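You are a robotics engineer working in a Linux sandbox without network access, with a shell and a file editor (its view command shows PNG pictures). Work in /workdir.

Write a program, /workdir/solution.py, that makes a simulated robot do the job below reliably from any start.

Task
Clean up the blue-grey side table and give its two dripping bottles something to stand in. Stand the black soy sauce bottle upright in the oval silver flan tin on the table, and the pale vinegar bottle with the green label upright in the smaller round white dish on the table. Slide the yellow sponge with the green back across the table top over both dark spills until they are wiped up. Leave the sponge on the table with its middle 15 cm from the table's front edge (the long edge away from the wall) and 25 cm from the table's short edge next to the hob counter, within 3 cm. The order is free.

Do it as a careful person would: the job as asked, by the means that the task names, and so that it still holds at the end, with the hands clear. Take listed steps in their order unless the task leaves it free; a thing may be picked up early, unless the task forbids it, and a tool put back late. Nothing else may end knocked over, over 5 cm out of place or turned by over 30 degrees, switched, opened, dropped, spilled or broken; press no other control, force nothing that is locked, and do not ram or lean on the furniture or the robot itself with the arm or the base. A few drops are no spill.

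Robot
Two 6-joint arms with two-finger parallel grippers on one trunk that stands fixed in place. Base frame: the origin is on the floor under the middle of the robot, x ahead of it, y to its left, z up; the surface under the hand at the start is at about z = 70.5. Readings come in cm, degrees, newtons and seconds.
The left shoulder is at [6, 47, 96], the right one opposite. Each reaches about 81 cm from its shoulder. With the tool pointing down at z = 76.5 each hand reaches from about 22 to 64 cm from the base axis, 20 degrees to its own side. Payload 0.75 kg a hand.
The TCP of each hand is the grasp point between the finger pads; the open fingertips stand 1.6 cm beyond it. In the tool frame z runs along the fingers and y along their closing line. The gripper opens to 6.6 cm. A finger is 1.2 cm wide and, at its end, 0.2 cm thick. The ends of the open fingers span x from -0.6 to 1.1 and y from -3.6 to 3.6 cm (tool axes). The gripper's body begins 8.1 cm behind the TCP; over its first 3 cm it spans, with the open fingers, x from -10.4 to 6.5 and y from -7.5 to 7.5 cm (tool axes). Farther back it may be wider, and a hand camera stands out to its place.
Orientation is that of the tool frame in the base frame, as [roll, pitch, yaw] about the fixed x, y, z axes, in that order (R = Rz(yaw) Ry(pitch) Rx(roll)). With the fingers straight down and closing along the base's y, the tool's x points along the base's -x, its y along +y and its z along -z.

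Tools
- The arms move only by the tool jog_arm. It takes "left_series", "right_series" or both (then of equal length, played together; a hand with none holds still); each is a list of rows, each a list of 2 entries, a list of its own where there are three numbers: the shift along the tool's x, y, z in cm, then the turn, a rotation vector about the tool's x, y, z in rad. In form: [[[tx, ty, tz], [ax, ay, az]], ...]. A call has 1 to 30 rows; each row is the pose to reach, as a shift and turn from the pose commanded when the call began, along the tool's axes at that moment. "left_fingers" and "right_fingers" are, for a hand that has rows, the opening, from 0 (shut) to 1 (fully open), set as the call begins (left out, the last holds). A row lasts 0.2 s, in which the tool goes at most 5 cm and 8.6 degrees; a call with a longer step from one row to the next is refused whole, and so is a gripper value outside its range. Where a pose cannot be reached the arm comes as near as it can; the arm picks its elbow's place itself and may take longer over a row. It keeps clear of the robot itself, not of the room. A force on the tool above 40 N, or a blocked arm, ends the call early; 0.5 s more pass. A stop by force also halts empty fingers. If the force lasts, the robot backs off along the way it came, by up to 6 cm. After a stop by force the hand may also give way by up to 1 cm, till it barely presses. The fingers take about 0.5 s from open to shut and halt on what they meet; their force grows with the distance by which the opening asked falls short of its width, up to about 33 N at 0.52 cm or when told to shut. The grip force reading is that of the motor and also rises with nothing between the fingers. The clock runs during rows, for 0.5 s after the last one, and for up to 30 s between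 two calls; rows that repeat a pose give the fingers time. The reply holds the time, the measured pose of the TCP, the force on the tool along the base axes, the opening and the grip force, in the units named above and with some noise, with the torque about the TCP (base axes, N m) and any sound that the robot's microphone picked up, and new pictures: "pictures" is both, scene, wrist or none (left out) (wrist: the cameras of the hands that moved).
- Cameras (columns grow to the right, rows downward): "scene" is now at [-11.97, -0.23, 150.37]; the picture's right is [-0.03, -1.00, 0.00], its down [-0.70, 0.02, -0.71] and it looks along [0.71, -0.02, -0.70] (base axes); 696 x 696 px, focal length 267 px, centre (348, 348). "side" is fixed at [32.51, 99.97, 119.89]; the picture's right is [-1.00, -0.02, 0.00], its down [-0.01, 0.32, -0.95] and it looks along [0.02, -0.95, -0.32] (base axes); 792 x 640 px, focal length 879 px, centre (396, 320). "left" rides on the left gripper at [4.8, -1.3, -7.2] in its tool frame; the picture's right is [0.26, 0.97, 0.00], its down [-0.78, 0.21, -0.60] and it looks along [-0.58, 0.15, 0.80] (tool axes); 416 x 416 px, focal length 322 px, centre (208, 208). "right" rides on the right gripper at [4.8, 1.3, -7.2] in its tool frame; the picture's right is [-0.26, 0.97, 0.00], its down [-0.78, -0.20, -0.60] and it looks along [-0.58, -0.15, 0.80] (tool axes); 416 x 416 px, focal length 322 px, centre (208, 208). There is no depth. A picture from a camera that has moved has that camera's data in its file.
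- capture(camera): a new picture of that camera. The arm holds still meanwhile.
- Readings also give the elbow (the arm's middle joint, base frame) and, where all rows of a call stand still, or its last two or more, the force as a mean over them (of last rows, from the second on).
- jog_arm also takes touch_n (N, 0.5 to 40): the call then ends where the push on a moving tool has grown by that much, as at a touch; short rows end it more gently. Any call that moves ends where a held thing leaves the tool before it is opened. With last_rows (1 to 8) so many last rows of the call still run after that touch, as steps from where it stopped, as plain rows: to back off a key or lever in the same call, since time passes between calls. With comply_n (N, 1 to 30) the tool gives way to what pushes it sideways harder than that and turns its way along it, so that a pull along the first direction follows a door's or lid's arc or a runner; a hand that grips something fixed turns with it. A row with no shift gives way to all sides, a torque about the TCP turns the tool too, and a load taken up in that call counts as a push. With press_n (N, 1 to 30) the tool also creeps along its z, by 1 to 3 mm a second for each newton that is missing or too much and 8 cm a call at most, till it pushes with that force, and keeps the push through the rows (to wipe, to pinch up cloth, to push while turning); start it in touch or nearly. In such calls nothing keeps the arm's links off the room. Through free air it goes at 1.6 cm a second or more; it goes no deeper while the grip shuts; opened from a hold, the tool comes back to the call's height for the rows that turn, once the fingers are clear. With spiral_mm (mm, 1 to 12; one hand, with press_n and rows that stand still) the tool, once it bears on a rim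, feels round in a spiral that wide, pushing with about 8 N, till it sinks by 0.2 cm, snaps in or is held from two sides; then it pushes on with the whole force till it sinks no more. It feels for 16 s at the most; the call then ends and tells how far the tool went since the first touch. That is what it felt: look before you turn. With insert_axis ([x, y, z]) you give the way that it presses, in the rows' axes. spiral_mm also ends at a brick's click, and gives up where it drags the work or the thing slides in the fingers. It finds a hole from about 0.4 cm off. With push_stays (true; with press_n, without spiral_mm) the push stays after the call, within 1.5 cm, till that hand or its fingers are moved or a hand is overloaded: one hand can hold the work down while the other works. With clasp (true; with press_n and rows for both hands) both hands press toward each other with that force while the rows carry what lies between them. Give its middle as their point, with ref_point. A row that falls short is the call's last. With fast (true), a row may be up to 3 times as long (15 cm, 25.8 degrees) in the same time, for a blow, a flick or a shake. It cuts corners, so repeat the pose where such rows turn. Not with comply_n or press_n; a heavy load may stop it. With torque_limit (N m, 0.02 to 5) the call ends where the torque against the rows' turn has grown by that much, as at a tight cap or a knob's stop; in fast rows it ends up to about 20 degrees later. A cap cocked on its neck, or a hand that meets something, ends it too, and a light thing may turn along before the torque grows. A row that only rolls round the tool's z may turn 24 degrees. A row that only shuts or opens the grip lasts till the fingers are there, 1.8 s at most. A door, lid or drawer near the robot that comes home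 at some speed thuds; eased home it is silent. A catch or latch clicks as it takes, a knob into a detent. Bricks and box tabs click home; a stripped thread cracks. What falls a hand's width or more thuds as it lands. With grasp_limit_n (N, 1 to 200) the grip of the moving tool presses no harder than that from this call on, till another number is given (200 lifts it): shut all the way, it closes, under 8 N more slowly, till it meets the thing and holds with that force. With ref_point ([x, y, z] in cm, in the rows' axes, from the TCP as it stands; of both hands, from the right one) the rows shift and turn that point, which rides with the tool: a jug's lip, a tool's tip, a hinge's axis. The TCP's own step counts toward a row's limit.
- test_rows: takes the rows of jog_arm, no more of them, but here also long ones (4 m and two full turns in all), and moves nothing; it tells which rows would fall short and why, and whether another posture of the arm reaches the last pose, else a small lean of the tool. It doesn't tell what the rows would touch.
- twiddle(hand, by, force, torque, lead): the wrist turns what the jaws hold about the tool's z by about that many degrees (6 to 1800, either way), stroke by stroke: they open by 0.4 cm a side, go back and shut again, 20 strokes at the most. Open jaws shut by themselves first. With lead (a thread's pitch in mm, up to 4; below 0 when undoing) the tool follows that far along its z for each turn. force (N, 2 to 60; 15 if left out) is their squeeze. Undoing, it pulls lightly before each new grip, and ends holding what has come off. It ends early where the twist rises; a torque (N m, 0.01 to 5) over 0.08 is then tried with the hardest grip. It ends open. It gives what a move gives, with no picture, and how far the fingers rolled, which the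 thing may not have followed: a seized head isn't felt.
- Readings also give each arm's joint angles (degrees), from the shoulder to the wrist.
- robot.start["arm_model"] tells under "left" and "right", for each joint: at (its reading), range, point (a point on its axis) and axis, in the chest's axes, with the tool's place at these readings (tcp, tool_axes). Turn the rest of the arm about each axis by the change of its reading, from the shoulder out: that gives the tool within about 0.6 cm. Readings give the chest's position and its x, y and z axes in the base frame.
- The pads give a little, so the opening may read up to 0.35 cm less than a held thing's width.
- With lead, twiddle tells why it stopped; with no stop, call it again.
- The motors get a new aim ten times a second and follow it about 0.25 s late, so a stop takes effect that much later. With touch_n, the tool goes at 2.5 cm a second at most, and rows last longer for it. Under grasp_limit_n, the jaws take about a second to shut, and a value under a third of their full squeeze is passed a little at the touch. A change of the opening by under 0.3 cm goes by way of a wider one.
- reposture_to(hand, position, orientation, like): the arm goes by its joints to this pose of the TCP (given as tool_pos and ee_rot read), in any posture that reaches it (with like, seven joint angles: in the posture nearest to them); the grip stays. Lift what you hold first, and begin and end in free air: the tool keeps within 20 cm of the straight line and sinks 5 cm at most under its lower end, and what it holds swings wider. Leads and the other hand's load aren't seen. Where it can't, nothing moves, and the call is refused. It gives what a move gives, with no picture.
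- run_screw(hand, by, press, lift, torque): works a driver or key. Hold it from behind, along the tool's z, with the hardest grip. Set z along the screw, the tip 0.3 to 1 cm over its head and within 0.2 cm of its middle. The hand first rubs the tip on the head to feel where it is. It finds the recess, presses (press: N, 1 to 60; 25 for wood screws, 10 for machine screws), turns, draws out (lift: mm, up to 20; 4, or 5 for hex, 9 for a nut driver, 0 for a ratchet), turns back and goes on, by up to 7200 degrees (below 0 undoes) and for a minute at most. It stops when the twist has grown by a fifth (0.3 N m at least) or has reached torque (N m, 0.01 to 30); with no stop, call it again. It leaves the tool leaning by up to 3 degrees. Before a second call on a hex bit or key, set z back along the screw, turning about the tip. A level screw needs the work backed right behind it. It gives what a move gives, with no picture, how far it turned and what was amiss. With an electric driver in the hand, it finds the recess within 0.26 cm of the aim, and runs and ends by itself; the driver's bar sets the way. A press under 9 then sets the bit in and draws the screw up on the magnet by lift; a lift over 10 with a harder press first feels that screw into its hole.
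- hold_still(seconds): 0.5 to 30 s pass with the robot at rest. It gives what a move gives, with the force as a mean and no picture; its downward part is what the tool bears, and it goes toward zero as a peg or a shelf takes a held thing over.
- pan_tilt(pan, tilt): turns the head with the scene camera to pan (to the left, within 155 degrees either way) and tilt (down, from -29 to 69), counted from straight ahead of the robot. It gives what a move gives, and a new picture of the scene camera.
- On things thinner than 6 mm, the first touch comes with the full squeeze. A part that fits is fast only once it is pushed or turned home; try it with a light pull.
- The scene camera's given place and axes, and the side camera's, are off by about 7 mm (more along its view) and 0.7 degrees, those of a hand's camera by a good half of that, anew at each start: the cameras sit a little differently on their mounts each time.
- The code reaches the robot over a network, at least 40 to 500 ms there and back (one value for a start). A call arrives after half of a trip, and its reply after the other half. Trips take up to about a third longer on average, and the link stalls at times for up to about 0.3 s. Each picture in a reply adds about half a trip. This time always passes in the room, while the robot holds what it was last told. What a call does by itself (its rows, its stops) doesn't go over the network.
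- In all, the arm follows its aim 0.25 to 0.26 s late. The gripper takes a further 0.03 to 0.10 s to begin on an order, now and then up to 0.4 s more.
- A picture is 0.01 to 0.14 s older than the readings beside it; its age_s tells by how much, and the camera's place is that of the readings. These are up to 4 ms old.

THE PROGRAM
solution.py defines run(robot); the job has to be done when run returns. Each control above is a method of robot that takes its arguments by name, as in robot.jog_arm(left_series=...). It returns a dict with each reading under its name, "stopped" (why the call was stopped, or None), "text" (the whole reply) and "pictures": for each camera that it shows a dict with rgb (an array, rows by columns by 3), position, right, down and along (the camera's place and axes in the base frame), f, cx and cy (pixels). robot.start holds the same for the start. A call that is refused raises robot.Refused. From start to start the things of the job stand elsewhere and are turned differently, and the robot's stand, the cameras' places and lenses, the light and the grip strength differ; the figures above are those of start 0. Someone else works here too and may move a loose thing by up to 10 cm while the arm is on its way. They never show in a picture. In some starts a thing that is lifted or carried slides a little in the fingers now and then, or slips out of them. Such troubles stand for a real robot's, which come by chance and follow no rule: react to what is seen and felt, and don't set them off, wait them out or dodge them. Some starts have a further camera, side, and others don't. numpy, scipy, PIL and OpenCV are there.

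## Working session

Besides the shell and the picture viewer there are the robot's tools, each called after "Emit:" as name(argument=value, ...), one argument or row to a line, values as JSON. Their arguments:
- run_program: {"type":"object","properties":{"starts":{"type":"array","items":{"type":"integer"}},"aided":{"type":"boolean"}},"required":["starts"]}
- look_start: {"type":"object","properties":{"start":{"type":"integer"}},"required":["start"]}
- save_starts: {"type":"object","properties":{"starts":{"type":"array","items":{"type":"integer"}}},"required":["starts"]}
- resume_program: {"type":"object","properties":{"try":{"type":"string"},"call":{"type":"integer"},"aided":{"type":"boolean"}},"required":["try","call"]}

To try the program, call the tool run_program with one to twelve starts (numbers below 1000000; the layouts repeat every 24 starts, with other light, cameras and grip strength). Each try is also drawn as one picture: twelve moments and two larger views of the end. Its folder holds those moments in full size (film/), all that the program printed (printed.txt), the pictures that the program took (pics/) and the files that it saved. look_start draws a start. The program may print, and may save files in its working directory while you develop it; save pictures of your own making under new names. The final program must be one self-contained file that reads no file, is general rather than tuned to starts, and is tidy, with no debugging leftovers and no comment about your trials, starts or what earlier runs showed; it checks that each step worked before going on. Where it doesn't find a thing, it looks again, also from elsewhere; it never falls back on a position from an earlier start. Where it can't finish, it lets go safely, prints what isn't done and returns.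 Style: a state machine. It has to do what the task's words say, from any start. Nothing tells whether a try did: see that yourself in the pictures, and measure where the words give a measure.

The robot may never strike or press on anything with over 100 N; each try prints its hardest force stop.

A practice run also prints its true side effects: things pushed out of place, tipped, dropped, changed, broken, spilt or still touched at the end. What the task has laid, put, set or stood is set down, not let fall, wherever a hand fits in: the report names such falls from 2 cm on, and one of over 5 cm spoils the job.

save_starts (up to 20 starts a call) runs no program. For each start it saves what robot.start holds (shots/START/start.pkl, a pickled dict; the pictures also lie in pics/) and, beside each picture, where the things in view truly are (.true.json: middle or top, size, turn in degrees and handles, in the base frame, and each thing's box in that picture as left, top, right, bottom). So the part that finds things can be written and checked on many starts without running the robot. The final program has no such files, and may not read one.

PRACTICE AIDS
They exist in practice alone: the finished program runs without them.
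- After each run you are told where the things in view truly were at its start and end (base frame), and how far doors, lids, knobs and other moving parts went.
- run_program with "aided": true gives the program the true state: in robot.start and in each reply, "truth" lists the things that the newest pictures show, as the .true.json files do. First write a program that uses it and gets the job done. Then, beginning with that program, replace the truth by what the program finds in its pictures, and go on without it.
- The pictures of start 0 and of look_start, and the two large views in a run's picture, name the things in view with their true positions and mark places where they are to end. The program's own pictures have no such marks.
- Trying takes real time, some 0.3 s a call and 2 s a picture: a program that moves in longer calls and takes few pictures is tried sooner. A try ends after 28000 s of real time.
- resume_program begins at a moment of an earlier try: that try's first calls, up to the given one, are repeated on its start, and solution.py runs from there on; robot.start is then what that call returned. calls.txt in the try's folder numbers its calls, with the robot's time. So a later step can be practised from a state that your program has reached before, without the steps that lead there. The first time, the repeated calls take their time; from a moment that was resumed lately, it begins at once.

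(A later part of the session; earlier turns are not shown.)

View /workdir/v/a.png

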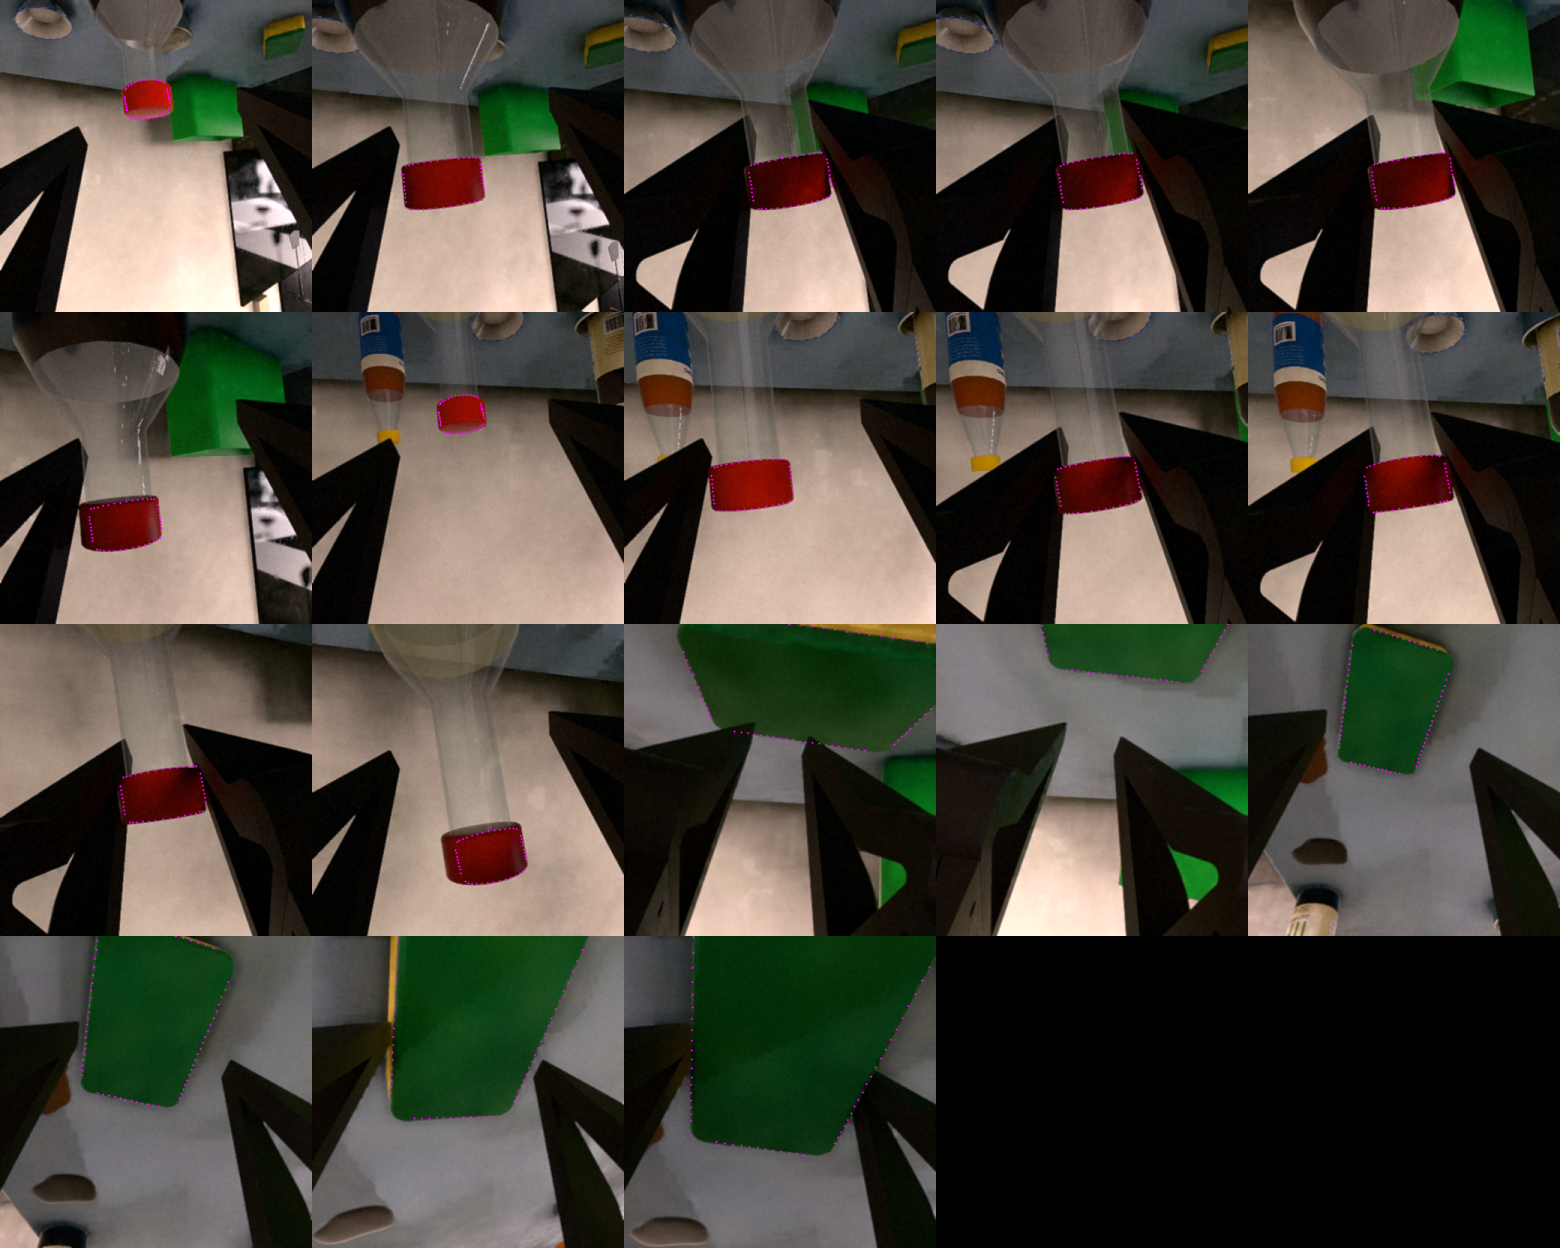

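```bash
cd /workdir; ls; ls parts dev runs; cat dev/build.sh; wc -l parts/*; cat parts/00_head.py parts/10_view.py
```

```text
dev
parts
pics
runs
shots
solution.py
start0
v
dev:
build.sh
common.py
exp2.py
exp3.py
exp_base.py
kin0.py
mont.py
sol.py
spy.py
t1.py
t10.py
t11.py
t12.py
t13.py
t14.py
t15.py
t16.py
t17.py
t18.py
t2.py
t3.py
t4.py
t5.py
t6.py
t7.py
t8.py
t9.py
tv.pkl
v1.py

parts:
00_head.py
10_view.py
20_outlines.py
30_table.py
40_arm.py
50_hand.py

runs:
002_start0
003_start12
004_start12
cat /workdir/parts/*.py > /workdir/dev/sol.py
  117 parts/00_head.py
  198 parts/10_view.py
   78 parts/20_outlines.py
  325 parts/30_table.py
  216 parts/40_arm.py
   66 parts/50_hand.py
 1000 total
"""Stand two bottles in their vessels, wipe up the spills and leave the sponge at its mark.

The scene camera finds everything on the table and guides a bottle's foot into its vessel;
the hand cameras guide the grasps. Lengths are in cm and angles in degrees, in the base frame.
"""
from collections import Counter, namedtuple
from copy import copy
from dataclasses import dataclass, field
from enum import Enum, auto
from functools import partial
from itertools import permutations, product

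import cv2
import numpy as np
from scipy.spatial.transform import Rotation

TABLE_Z = 70.5
TABLE_DEPTH, TABLE_LENGTH, TABLE_BEVEL = 62.0, 110.0, 0.5
MARK_FROM_FRONT, MARK_FROM_HOB_SIDE = 15.0, 25.0
MARK = np.array([MARK_FROM_FRONT - TABLE_DEPTH / 2, TABLE_LENGTH / 2 - MARK_FROM_HOB_SIDE, 0])
DECK_FRONT, DECK_TOP = 18.5, 83.0

BOTTLE_RADIUS, BOTTLE_HEIGHT = 3.1, 22.0
CAP_RADIUS, CAP_HEIGHT, CAP_AREA = 1.45, 1.5, 7.4
CAP_LEVEL = BOTTLE_HEIGHT - CAP_HEIGHT / 2
LABEL_LOW, LABEL_HIGH = 2.6, 11.5
SPONGE_LENGTH, SPONGE_WIDTH, SPONGE_HEIGHT = 9.0, 6.0, 3.2
SPONGE_PAD_LEVEL = 2.5
SPARE_BOTTLE_RADIUS, SPARE_BOTTLE_HEIGHT = 2.8, 19.0
CADDY_DEPTH, CADDY_LENGTH, CADDY_HEIGHT = 10.0, 22.0, 17.0

Vessel = namedtuple("Vessel", "half_length half_width height seat")
VESSELS = {"tin": Vessel(6.15, 4.08, 3.55, 0.4), "dish": Vessel(3.65, 3.65, 2.3, 1.0)}
VESSEL_OF = {"soy": "tin", "vinegar": "dish"}
HANDS = ("left", "right")
UP = np.array([0.0, 0.0, 1.0])


# ---------------------------------------------------------------- geometry

def norm(v):
    return np.linalg.norm(v, axis=-1)


def unit(v):
    return v / np.maximum(norm(v), 1e-9)[..., None]


def turn(vector):
    """The rotation matrix of a rotation vector given in degrees."""
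    return cv2.Rodrigues(np.radians(np.asarray(vector, float)))[0]


def turn_vector(rot):
    return Rotation.from_matrix(rot).as_rotvec(degrees=True)


def heading(v):
    return float(np.degrees(np.arctan2(v[1], v[0])))


def lean_of(axis):
    return float(np.degrees(np.arccos(np.clip(axis[2], -1, 1))))


def tilted_to(axis):
    """The least rotation that takes the vertical to an axis."""
    return turn(lean_of(axis) * unit(np.cross(UP, axis)))


def corner_angle(a, b, opposite):
    return float(np.degrees(np.arccos((a * a + b * b - opposite * opposite) / (2 * a * b))))


def wrap(angle, period=360.0):
    return (angle + period / 2) % period - period / 2


def at_height(point, z):
    return np.array([point[0], point[1], z], float)


def ellipse(a, b, z, count=48, middle=0.0, half_arc=180.0):
    t = np.radians(middle + half_arc * np.linspace(-1, 1, count, endpoint=half_arc < 180))
    return np.stack([a * np.cos(t), b * np.sin(t), np.full(count, float(z))], 1)


def box(half_x, half_y, levels):
    signs = ((1, 1), (1, -1), (-1, -1), (-1, 1))
    return np.array([[i * half_x, j * half_y, z] for z in levels for i, j in signs], float)


@dataclass
class Pose:
    pos: np.ndarray
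    rot: np.ndarray = field(default_factory=lambda: np.eye(3))

    def world(self, points):
        return self.pos + np.asarray(points, float) @ self.rot.T

    def local(self, points):
        return (np.asarray(points, float) - self.pos) @ self.rot

    def shifted(self, shift):
        return Pose(self.pos + shift, self.rot)

    def inverse(self):
        return Pose(-self.pos @ self.rot, self.rot.T)

    def __matmul__(self, other):
        return Pose(self.world(other.pos), self.rot @ other.rot)

    @property
    def yaw(self):
        return heading(self.rot[:, 0])


# ---------------------------------------------------------------- pictures and outline fitting

TONES = {
    "light": (1 / 3, 1 / 3, 1 / 3),
    "dark": (-1 / 3, -1 / 3, -1 / 3),
    "warm": (1, 0, -1),
    "cool": (-1, 0, 1),
    "red": (1, -1, 0),
    "green": (-1, 1, 0),
    "dark green": (-1, 0.3, 0),
    "yellow": (1, 0, -0.6),
}

# A curve on a thing across which a tone rises by at least `contrast` toward the point(s) `inner`.
Edge = namedtuple("Edge", "tone contrast points inner")
# `seen` is the share of the outline that is in view, `support` the share of that which fits.
Fit = namedtuple("Fit", "pose seen support")


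def sample(image, pixels, mode=cv2.INTER_LINEAR):
    grid = np.asarray(pixels, np.float32).reshape(len(pixels), -1, 2)
    values = cv2.remap(image, grid[..., 0], grid[..., 1], mode, borderMode=cv2.BORDER_REPLICATE)
    return values.reshape(np.shape(pixels)[:-1] + image.shape[2:])


def grow(mask, pixels):
    kernel = cv2.getStructuringElement(cv2.MORPH_ELLIPSE, (2 * pixels + 1, 2 * pixels + 1))
    return cv2.dilate(mask.astype(np.uint8), kernel) > 0


def blobs(mask, least):
    """The pixels (column, row) of each connected patch, the largest first."""
    count, labels, stats, _ = cv2.connectedComponentsWithStats(mask.astype(np.uint8), connectivity=4)
    areas = stats[:, cv2.CC_STAT_AREA]
    order = sorted((i for i in range(1, count) if areas[i] >= least), key=lambda i: -areas[i])
    return [np.argwhere(labels == i)[:, ::-1] for i in order]


class View:
    """A picture with its camera; its colours are scaled so that the table top is (1, 1, 1)."""

    def __init__(self, picture, camera=None, white=None):
        self.camera = camera or self.given_camera(picture)
        self.focal = picture["f"]
        self.centre = np.array([picture["cx"], picture["cy"]]) - 0.5
        raw = cv2.GaussianBlur(np.asarray(picture["rgb"], np.float32), (0, 0), 0.6)
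        self.shape = raw.shape[:2]
        self.white = self.table_colour(raw) if white is None else white
        self.rgb = raw / np.float32(self.white)
        self.tones = {name: self.rgb @ np.float32(mix) for name, mix in TONES.items()}

    @staticmethod
    def given_camera(picture):
        axes = np.array([picture["right"], picture["down"], picture["along"]], float).T
        return Pose(np.array(picture["position"], float), Rotation.from_matrix(axes).as_matrix())

    def table_colour(self, raw):
        grid = np.array([[x, y, TABLE_Z] for x in range(32, 78, 2) for y in range(-40, 41, 2)])
        pixels = self.project(grid)
        pixels = pixels[self.inside(pixels)]
        colours = sample(raw, pixels) if len(pixels) > 20 else raw[::8, ::8].reshape(-1, 3)
        lit = colours[:, 2] >= 0.6 * np.percentile(colours[:, 2], 75)
        return np.maximum(np.median(colours[lit], 0), 5)

    def project(self, points):
        p = self.camera.local(points)
        return self.centre + self.focal * p[..., :2] / np.maximum(p[..., 2:], 1e-3)

    def rays(self, pixels):
        flat = (np.asarray(pixels) - self.centre) / self.focal
        return np.concatenate([flat, np.ones_like(flat[..., :1])], -1) @ self.camera.rot.T

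    def on_level(self, pixels, z):
        rays = self.rays(pixels)
        return self.camera.pos + rays * (z - self.camera.pos[2]) / np.minimum(rays[..., 2:], -1e-3)

    def scale(self, point):
        """Pixels per cm at a point."""
        return self.focal / max(self.camera.local(point)[2], 1.0)

    def inside(self, pixels, border=3):
        return np.all((pixels >= border) & (pixels <= np.array(self.shape[::-1]) - 1 - border), -1)

    def cover(self, *bodies):
        """The mask of the pixels that convex bodies, each given by its points, cover."""
        mask = np.zeros(self.shape, np.uint8)
        for points in bodies:
            points = points[self.camera.local(points)[:, 2] > 1]
            if len(points) > 2:
                hull = cv2.convexHull(np.int32(np.round(self.project(points) * 8)))
                cv2.fillConvexPoly(mask, hull, 1, shift=3)
        return mask > 0

    def cover_balls(self, centres, radii):
        mask = np.zeros(self.shape, np.uint8)
        for centre, radius in zip(centres, radii):
            if self.camera.local(centre)[2] > radius + 5:
                column, row = np.round(self.project(centre))
                cv2.circle(mask, (int(column), int(row)), int(radius * self.scale(centre) + 2), 1, -1)
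        return mask > 0

    def colour(self, name):
        r, g, b = np.moveaxis(self.rgb, -1, 0)
        if name == "red":
            return (r > 3.3 * g) & (r > 3.3 * b) & (r > 0.45)
        if name == "green":
            return (g > 1.7 * r) & (g > 1.3 * b) & (g > 0.3)
        if name == "yellow":
            return (g > 2.3 * b) & (r > g) & (r < 2 * g) & (g > 0.55)
        if name == "beige":
            return (r > 1.05 * b) & (r < 2.3 * b) & (g < 1.05 * r)
        if name == "black":
            return np.maximum(np.maximum(r / 1.35, g), b) < 0.55
        raise ValueError(name)


def freedom(shift, tilt=(0, 0, 0), pivot=(0, 0, 0)):
    """The ways in which a pose may shift, or turn about a point `pivot` away, each at its likely size."""
    moves = np.diag(np.concatenate([shift, tilt]).astype(float))
    moves[:, :3] += np.cross(pivot, np.radians(moves[:, 3:]))
    return moves[moves.any(1)]


def trace(view, outline, pose, hidden):
    """Per edge: the edge, its visible points, their pixels and inward normals; and the share seen."""
    traced, total = [], 0
    for edge in outline(pose.local(view.camera.pos)):
        pixels = view.project(pose.world(edge.points))
        normals = unit(np.gradient(pixels, axis=0)[:, ::-1] * [1, -1])
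        normals *= np.sign(np.sum(normals * (view.project(pose.world(edge.inner)) - pixels), 1))[:, None]
        keep = view.inside(pixels)
        if hidden is not None:
            keep &= sample(hidden.view(np.uint8), pixels, cv2.INTER_NEAREST) == 0
        total += len(keep)
        if keep.any():
            traced.append((edge, edge.points[keep], pixels[keep], normals[keep]))
    return traced, sum(len(t[1]) for t in traced) / max(total, 1)


def rise(view, edge, pixels, normals):
    """How much the edge's tone rises across these pixels, in units of its least contrast."""
    tone, step = view.tones[edge.tone], normals[:, None]
    ahead, behind = (sample(tone, pixels + s * step, cv2.INTER_CUBIC) for s in (1, -1))
    return (ahead - behind) / edge.contrast


def best_shift(view, traced, reach):
    steps = np.arange(-np.ceil(reach), np.ceil(reach) + 1)
    shifts = np.stack(np.meshgrid(steps, steps), -1).reshape(-1, 2)
    score = sum(np.tanh(np.maximum(rise(view, edge, pixels[:, None] + shifts, normals), 0) / 3).sum(0)
                for edge, _, pixels, normals in traced)
    return shifts[np.argmax(score * (1 - 0.1 * (norm(shifts) / reach) ** 2))]


def match_edges(view, traced, shift, reach):
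    """The outline's points for which an edge lies near, with that edge's pixel and normal."""
    steps = np.arange(-reach, reach + 0.1, 0.25)
    matches = []
    for edge, points, pixels, normals in traced:
        strength = rise(view, edge, (pixels + shift)[:, None] + steps[:, None] * normals[:, None], normals)
        peak = np.argmax(strength * (1 - 0.3 * (steps / reach) ** 2), 1)
        top = strength[np.arange(len(peak)), peak]
        weight = np.maximum(strength - 0.6 * top[:, None], 0) * (np.abs(steps - steps[peak, None]) < 1.6)
        offset = weight @ steps / np.maximum(weight.sum(1), 1e-9)
        found = top > 1
        matches.append((points[found], (pixels + shift + offset[:, None] * normals)[found], normals[found]))
    return [np.concatenate(part) for part in zip(*matches)]


def fit_outline(view, outline, pose, moves, search=0, reaches=(3, 2, 2), hidden=None, slack=1.0):
    """Move a pose, within `moves`, until its outline lies on the picture's edges."""
    used, seen, support = np.zeros(len(moves)), 0.0, 0.0
    for reach in reaches:
        traced, seen = trace(view, outline, pose, hidden)
        if not traced:
            return Fit(pose, 0.0, 0.0)
        shift, search = best_shift(view, traced, search) if search else 0, 0
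        points, targets, normals = match_edges(view, traced, shift, reach)
        if len(points) < 5:
            return Fit(pose, seen, 0.0)
        for tolerance in (50.0, reach, reach / 2, slack / 2):
            world = pose.world(points)
            pixels = view.project(world)
            miss = np.sum(normals * (targets - pixels), 1)
            flow = moves[:, None, :3] + np.cross(np.radians(moves[:, None, 3:]), world - pose.pos)
            slope = np.sum(normals * (view.project(world + 1e-3 * flow) - pixels), -1) / 1e-3
            weighted = slope / (1 + (miss / tolerance) ** 2) / slack ** 2
            step = np.linalg.solve(weighted @ slope.T + np.eye(len(moves)), weighted @ miss - used)
            used += step
            pose = Pose(pose.pos + step @ moves[:, :3], turn(step @ moves[:, 3:]) @ pose.rot)
        support = np.sum(np.abs(miss) < slack) / sum(len(t[1]) for t in traced)
    return Fit(pose, seen, float(support))


def best_fit(fits):
    return max(fits, key=lambda fit: fit.seen * (fit.support - 0.4), default=Fit(None, 0.0, 0.0))
```

```bash
cd /workdir; cat parts/20_outlines.py; cat parts/40_arm.py
```

```text
# ---------------------------------------------------------------- outlines, as seen from `eye`

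def table_outline(eye):
    a, b, c, d = box(TABLE_DEPTH / 2, TABLE_LENGTH / 2 - TABLE_BEVEL, [0])
    middle = np.zeros(3)
    return [Edge("cool", 0.08, np.linspace(a, b, 110)[2:-2], middle),
            Edge("cool", 0.1, np.linspace(b, c, 90)[2:-2], middle),
            Edge("light", 0.12, np.linspace(d, a, 90)[2:-2], middle)]


def flanks(eye, tone, contrast, radius, low, high, count):
    """The two side lines of an upright cylinder."""
    half_arc = np.degrees(np.arccos(min(radius / norm(eye[:2]), 1.0)))
    axis = np.linspace(low, high, count)[:, None] * UP
    return [Edge(tone, contrast, axis + side, axis) for side in ellipse(radius, radius, 0, 2, heading(eye), half_arc)]


def bottle_outline(name, eye):
    def band(tone, contrast, level, side):
        points = ellipse(BOTTLE_RADIUS, BOTTLE_RADIUS, level, 20, heading(eye), 62)
        return Edge(tone, contrast, points, points + 0.2 * side * UP)

    if name == "soy":
        return [band("light", 0.3, LABEL_LOW, 1), band("light", 0.3, LABEL_HIGH, -1),
                *flanks(eye, "warm", 0.2, BOTTLE_RADIUS, LABEL_LOW + 0.5, LABEL_HIGH - 1, 16),
                *flanks(eye, "dark", 0.15, BOTTLE_RADIUS, LABEL_HIGH + 0.8, 14.5, 5)]
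    return [band("dark green", 0.25, LABEL_LOW, 1), band("dark green", 0.25, LABEL_HIGH, -1),
            *flanks(eye, "yellow", 0.12, BOTTLE_RADIUS - 0.05, LABEL_HIGH + 0.3, 12.8, 4),
            Edge("yellow", 0.12, ellipse(2.9, 2.9, 13.0, 16, heading(eye) + 180, 85), 13.0 * UP),
            Edge("yellow", 0.12, ellipse(3.05, 3.05, 0.25, 16, heading(eye), 80), 0.25 * UP)]


def cap_outline(level, eye):
    """The red cap, its middle `level` above the origin."""
    edges = flanks(eye, "red", 0.15, CAP_RADIUS, level - 0.5, level + 0.5, 8)
    half_arc = np.degrees(np.arccos(min(CAP_RADIUS / norm(eye[:2]), 1.0)))
    for side in (-1, 1):
        z = level + side * CAP_HEIGHT / 2
        face_shows = side * (eye[2] - z) > 0
        arc = (heading(eye) + 180, 160 - half_arc) if face_shows else (heading(eye), max(half_arc - 20, 5))
        edges.append(Edge("red", 0.15, ellipse(CAP_RADIUS - 0.04, CAP_RADIUS - 0.04, z, 14, *arc), level * UP))
    return edges


def capped_bottle_outline(name, eye):
    return bottle_outline(name, eye) + cap_outline(CAP_LEVEL, eye)


def vessel_outline(name, eye):
    vessel = VESSELS[name]
    return [Edge("warm", 0.1, ellipse(*vessel[:3], 64), vessel.height * UP)]


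def sponge_outline(eye):
    corners = box(SPONGE_LENGTH / 2, SPONGE_WIDTH / 2, [0])
    edges = []
    for a, b in zip(corners, np.roll(corners, 1, 0)):
        side = np.linspace(a, b, int(3 * norm(a - b)))[3:-3]
        middle = (a + b) / 2
        level = SPONGE_PAD_LEVEL if (eye - middle) @ middle > 0 else SPONGE_HEIGHT - 0.1
        edges.append(Edge("green", 0.1, side + level * UP, SPONGE_HEIGHT * UP))
    return edges


def finger_corners(side):
    """An open finger's outline in the tool frame: up its pad, across its tip, down its back."""
    return np.array([[-0.65, 3.35, -2.4], [-0.05, 3.35, 1.6], [1.05, 3.35, 1.6], [1.13, 4.68, -0.23]]) * [1, side, 1]


def finger_outline(eye):
    edges = []
    for side in (-1, 1):
        corners = finger_corners(side)
        for a, b, count in zip(corners, corners[1:], (40, 16, 28)):
            edges.append(Edge("dark", 0.12, np.linspace(a, b, count)[2:-2], corners.mean(0)))
    return edges


# ---------------------------------------------------------------- the arms

UPPER_ARM, FOREARM, HAND_LENGTH, WRIST_REACH = 30.59, 30.0, 20.0, 56.0
FULL_OPENING = 6.6
TRANSIT_Z = TABLE_Z + BOTTLE_HEIGHT + 10
# Per joint from the shoulder out: N m per degree, and degrees lost to friction and to gravity.
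STIFFNESS = np.array([0.75, 4.6, 4.0, 0.17, 0.65, 0.17])
FRICTION = np.array([0.2, 0.9, 0.4, 0.4, 0.25, 0.4])
DROOP = np.array([0.0, -1.4, -0.2, 0.0, 0.1, 0.0])
DROOP_PER_METRE = np.array([0.0, 4.0, 2.0, 0.0, 2.0, 0.0])


class Setback(Exception):
    """A step did not work out; the program recovers and looks again."""


def hand_rotation(azimuth, pitch=90.0):
    """The fingers point `pitch` below the horizontal and close across `azimuth`."""
    return turn(azimuth * UP) @ turn([0, 90 + pitch, 0])


def hand_balls(opening):
    """The hand as balls in the tool frame, the six of the fingers first: rows of x, y, z and radius."""
    finger = ((0.5, 0.1, 1.0, 0.6), (0.4, 1.0, -1.5, 1.3), (0.3, 1.5, -4.8, 2.5))
    balls = [(x, side * (opening / 2 + y), z, radius) for x, y, z, radius in finger for side in (-1, 1)]
    balls += [(0, y, -9.5, 2.8) for y in np.linspace(-5.2, 5.2, 5)]
    balls += [(5.4, y, -8.2, 1.9) for y in (-1.3, 1.3)]
    return np.array(balls + [(-8.0, 0, -12.7, 3.3), (-2, 0, -13, 4), (0, 0, -17, 3.8), (0, 0, -HAND_LENGTH, 4)])


class Arm:
    """One arm. It takes and gives true poses and leads its soft joints so that they get there."""

    def __init__(self, robot, name):
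        self.robot, self.name = robot, name
        chest = Pose(np.array(robot.start["chest position"]), np.array(robot.start["chest axes"]).T)
        self.shoulder = chest.world(robot.start["arm_model"][name]["point"][1])
        self.friction, self.droop = FRICTION.copy(), DROOP.copy()
        self.load = 0.0
        self.error = Pose(np.zeros(3))
        self.read(robot.start)
        self.command, self.command_known = self.resting_command(), True
        self.home = self.raised(20, 26)

    def read(self, reply):
        rot = Rotation.from_euler("xyz", reply[f"{self.name}_ee_rot"], degrees=True).as_matrix()
        self.reading = Pose(np.array(reply[f"{self.name}_tool_pos"], float), rot)
        self.width, self.squeeze = reply[f"{self.name}_width"], reply[f"{self.name}_grip_force"]
        self.angles = list(reply[f"{self.name}_joint angles"])

    def resting_command(self):
        """The command under which the hand stays where it is and presses on nothing."""
        return self.pose_at(self.joints(self.reading) - self.sag(self.reading))

    def raised(self, inward, distance):
        """A pose high above everything, fingers down, at an angle toward the robot's middle."""
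        azimuth = -np.sign(self.shoulder[1]) * inward
        return Pose(at_height(self.shoulder + distance * turn(azimuth * UP)[:, 0], TRANSIT_Z + 5), hand_rotation(azimuth))

    def bearing(self, point):
        return heading(point - self.shoulder)

    def with_error(self, pose, sign):
        plane = turn(self.bearing(pose.pos) * UP)
        return Pose(pose.pos + sign * plane @ self.error.pos, turn(sign * plane @ turn_vector(self.error.rot)) @ pose.rot)

    @property
    def pose(self):
        return self.with_error(self.reading, 1)

    @pose.setter
    def pose(self, seen):
        plane = turn(self.bearing(self.reading.pos) * UP)
        self.error = Pose((seen.pos - self.reading.pos) @ plane, plane.T @ seen.rot @ self.reading.rot.T @ plane)

    def straightened(self, pose, about):
        """The pose turned about the vertical through a point until the fingers lie in the arm's plane."""
        for _ in range(3):
            aim = self.with_error(pose, -1)
            swing = turn(wrap(self.bearing(aim.pos) - heading(aim.rot[:, 2])) * UP)
            pose = Pose(about, swing) @ pose.shifted(-about)
        return pose

    def wrist(self, pose):
        return pose.world(-HAND_LENGTH * UP)

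    def elbow(self, pose):
        waist, lift = self.joints(pose)[:2]
        return self.shoulder + turn(waist * UP) @ turn([0, lift, 0]) @ (UPPER_ARM * UP)

    def joints(self, pose):
        span = self.wrist(pose) - self.shoulder
        length = np.clip(norm(span), 1, UPPER_ARM + FOREARM - 0.01)
        lift = lean_of(unit(span)) - corner_angle(UPPER_ARM, length, FOREARM)
        fold = 180 - corner_angle(UPPER_ARM, FOREARM, length)
        rot = turn([0, -lift - fold, 0]) @ turn(-heading(span) * UP) @ pose.rot
        roll = wrap(heading(rot[:, 2]), 180)
        rot = turn(-roll * UP) @ rot
        bend = heading(rot[[2, 0], 2])
        return np.array([heading(span), lift, fold, roll, bend, heading(turn([0, -bend, 0]) @ rot[:, 0])])

    def pose_at(self, joints):
        waist, lift, fold, roll, bend, twist = joints
        upper = turn(waist * UP) @ turn([0, lift, 0])
        lower = upper @ turn([0, fold, 0])
        hand = lower @ turn(roll * UP) @ turn([0, bend, 0]) @ turn(twist * UP)
        return Pose(self.shoulder + (UPPER_ARM * upper + FOREARM * lower + HAND_LENGTH * hand) @ UP, hand)

    def reaches(self, pose, spare=0.0):
        if not 14 < norm(self.wrist(pose) - self.shoulder) < WRIST_REACH - spare:
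            return False
        _, lift, _, _, bend, twist = self.joints(pose)
        return lift < 78 and abs(bend) < 118 and abs(twist) < 160

    def balls(self, pose, opening=FULL_OPENING):
        """The hand and forearm as balls in the base frame."""
        hand = hand_balls(opening)
        forearm = np.linspace(self.wrist(pose), self.elbow(pose), 8)[1:]
        return np.vstack([np.column_stack([pose.world(hand[:, :3]), hand[:, 3]]), np.insert(forearm, 3, 3.8, 1)])

    def sag(self, pose):
        outward = unit(at_height(self.wrist(pose) - self.shoulder, 0))
        levers = np.zeros(6)
        levers[[1, 2, 4]] = (pose.pos - [self.shoulder, self.elbow(pose), self.wrist(pose)]) @ outward / 100
        return self.droop + levers * (DROOP_PER_METRE + self.load / STIFFNESS)

    def between(self, start, end, pace):
        """Poses along a straight line, eased at both ends, about `pace` apart."""
        first, last = (turn(-self.bearing(pose.pos) * UP) @ pose.rot for pose in (start, end))
        spin = self.spin(end) - self.spin(start)
        tilt = turn_vector(last @ turn(-spin * UP) @ first.T)
        length = norm(end.pos - start.pos)
        count = int(max(length / pace, 2.2 * length ** 0.5, np.hypot(spin, norm(tilt)) / 4.5)) + 1
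        poses = []
        for share in (1 - np.cos(np.linspace(0, np.pi, count + 1)[1:])) / 2:
            pos = start.pos + share * (end.pos - start.pos)
            poses.append(Pose(pos, turn(self.bearing(pos) * UP) @ turn(share * tilt) @ first @ turn(share * spin * UP)))
        return poses

    def spin(self, pose):
        """How far the hand is turned about its fingers from the posture with a straight wrist."""
        return wrap(self.bearing(pose.pos) + 90 - heading(pose.rot[:, 1]))

    def move(self, *poses, pace=2.8, free=True):
        """Go through the poses on straight lines; `free` says that nothing is touched on arrival."""
        stops = [self.reading] + [self.with_error(pose, -1) for pose in poses]
        joints, sliding, commands = self.joints(self.reading), np.zeros(6), []
        for pose in (pose for leg in zip(stops, stops[1:]) for pose in self.between(*leg, pace)):
            before, joints = joints, self.joints(pose)
            sliding = np.clip(sliding + wrap(joints - before, 180) / (0.15 * FRICTION), -1, 1)
            commands.append(self.pose_at(joints - self.sag(pose) + sliding * self.friction))
        self.send(commands + commands[-1:])
        if free:
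            miss = np.clip(wrap(self.joints(self.reading) - joints, 180), -1.5, 1.5) * (np.abs(sliding) > 0.9)
            miss[[3, 5]] *= abs(joints[4]) > 12
            self.droop += 0.6 * miss
            self.friction = np.clip(self.friction - 0.3 * sliding * miss, 0.4 * FRICTION, 1.8 * FRICTION)

    def settle(self, pose, tolerance=0.15, pace=1.0):
        for _ in range(4):
            self.move(pose, pace=pace)
            if norm(self.pose.pos - pose.pos) < tolerance:
                return
        if norm(self.pose.pos - pose.pos) > 1.0:
            raise Setback(f"the {self.name} hand does not get where it is sent")

    def descend_to(self, pose):
        self.error = Pose(self.error.pos)
        self.move(Pose(at_height(pose.pos, TRANSIT_Z), pose.rot), pose)

    def park(self):
        """Rise clear of everything and leave the scene camera's view, with the fingers open."""
        if norm(self.pose.pos - self.home.pos) > 3:
            self.move(Pose(at_height(self.pose.pos, max(self.pose.pos[2], TRANSIT_Z)), self.pose.rot), self.home)
        if self.width < FULL_OPENING - 0.3:
            self.grip(1)
        if not self.command_known:
            angles = Rotation.from_matrix(self.home.rot).as_euler("xyz", degrees=True)
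            self.command_known = True
            self.read(self.robot.reposture_to(hand=self.name, position=self.home.pos.tolist(),
                                              orientation=angles.tolist(), like=self.angles))
            self.command = self.home

    def grip(self, opening):
        self.load = 0.0
        self.send([self.resting_command()] * 4, **{f"{self.name}_fingers": opening})

    def send(self, commands, **options):
        steps = []
        for start, end in zip([self.command] + commands, commands):
            shift, swing = end.pos - start.pos, turn_vector(end.rot @ start.rot.T)
            count = int(max(norm(shift) / 4.8, norm(swing) / 8.2)) + 1
            steps += [Pose(start.pos + s * shift, turn(s * swing) @ start.rot) for s in np.linspace(0, 1, count + 1)[1:]]
        while steps:
            rows, origin = [], self.command.inverse()
            while steps and len(rows) < 30 and (not rows or norm(rows[-1][1]) < 2.5):
                self.command = steps.pop(0)
                step = origin @ self.command
                rows.append([step.pos.tolist(), np.radians(turn_vector(step.rot)).tolist()])
            reply = self.robot.jog_arm(**{f"{self.name}_series": rows}, **options)
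            self.read(reply)
            if reply["stopped"]:
                self.command, self.command_known = self.resting_command(), False
                raise Setback(f"the {self.name} arm was stopped: {reply['stopped']}")


def robot_mask(view, arms):
    """The pixels of the scene camera that the robot's arms and deck cover."""
    balls = np.vstack([arm.balls(arm.pose, arm.width) for arm in arms])
    deck = view.cover(box(7, 70, [DECK_TOP]) + [DECK_FRONT - 9, 0, 0])
    black = np.zeros(view.shape, bool)
    for pixels in blobs(view.colour("black"), 2500):
        black[pixels[:, 1], pixels[:, 0]] = True
    return view.cover_balls(balls[:, :3], balls[:, 3]) | deck | grow(black & grow(deck, 18), 2)
```

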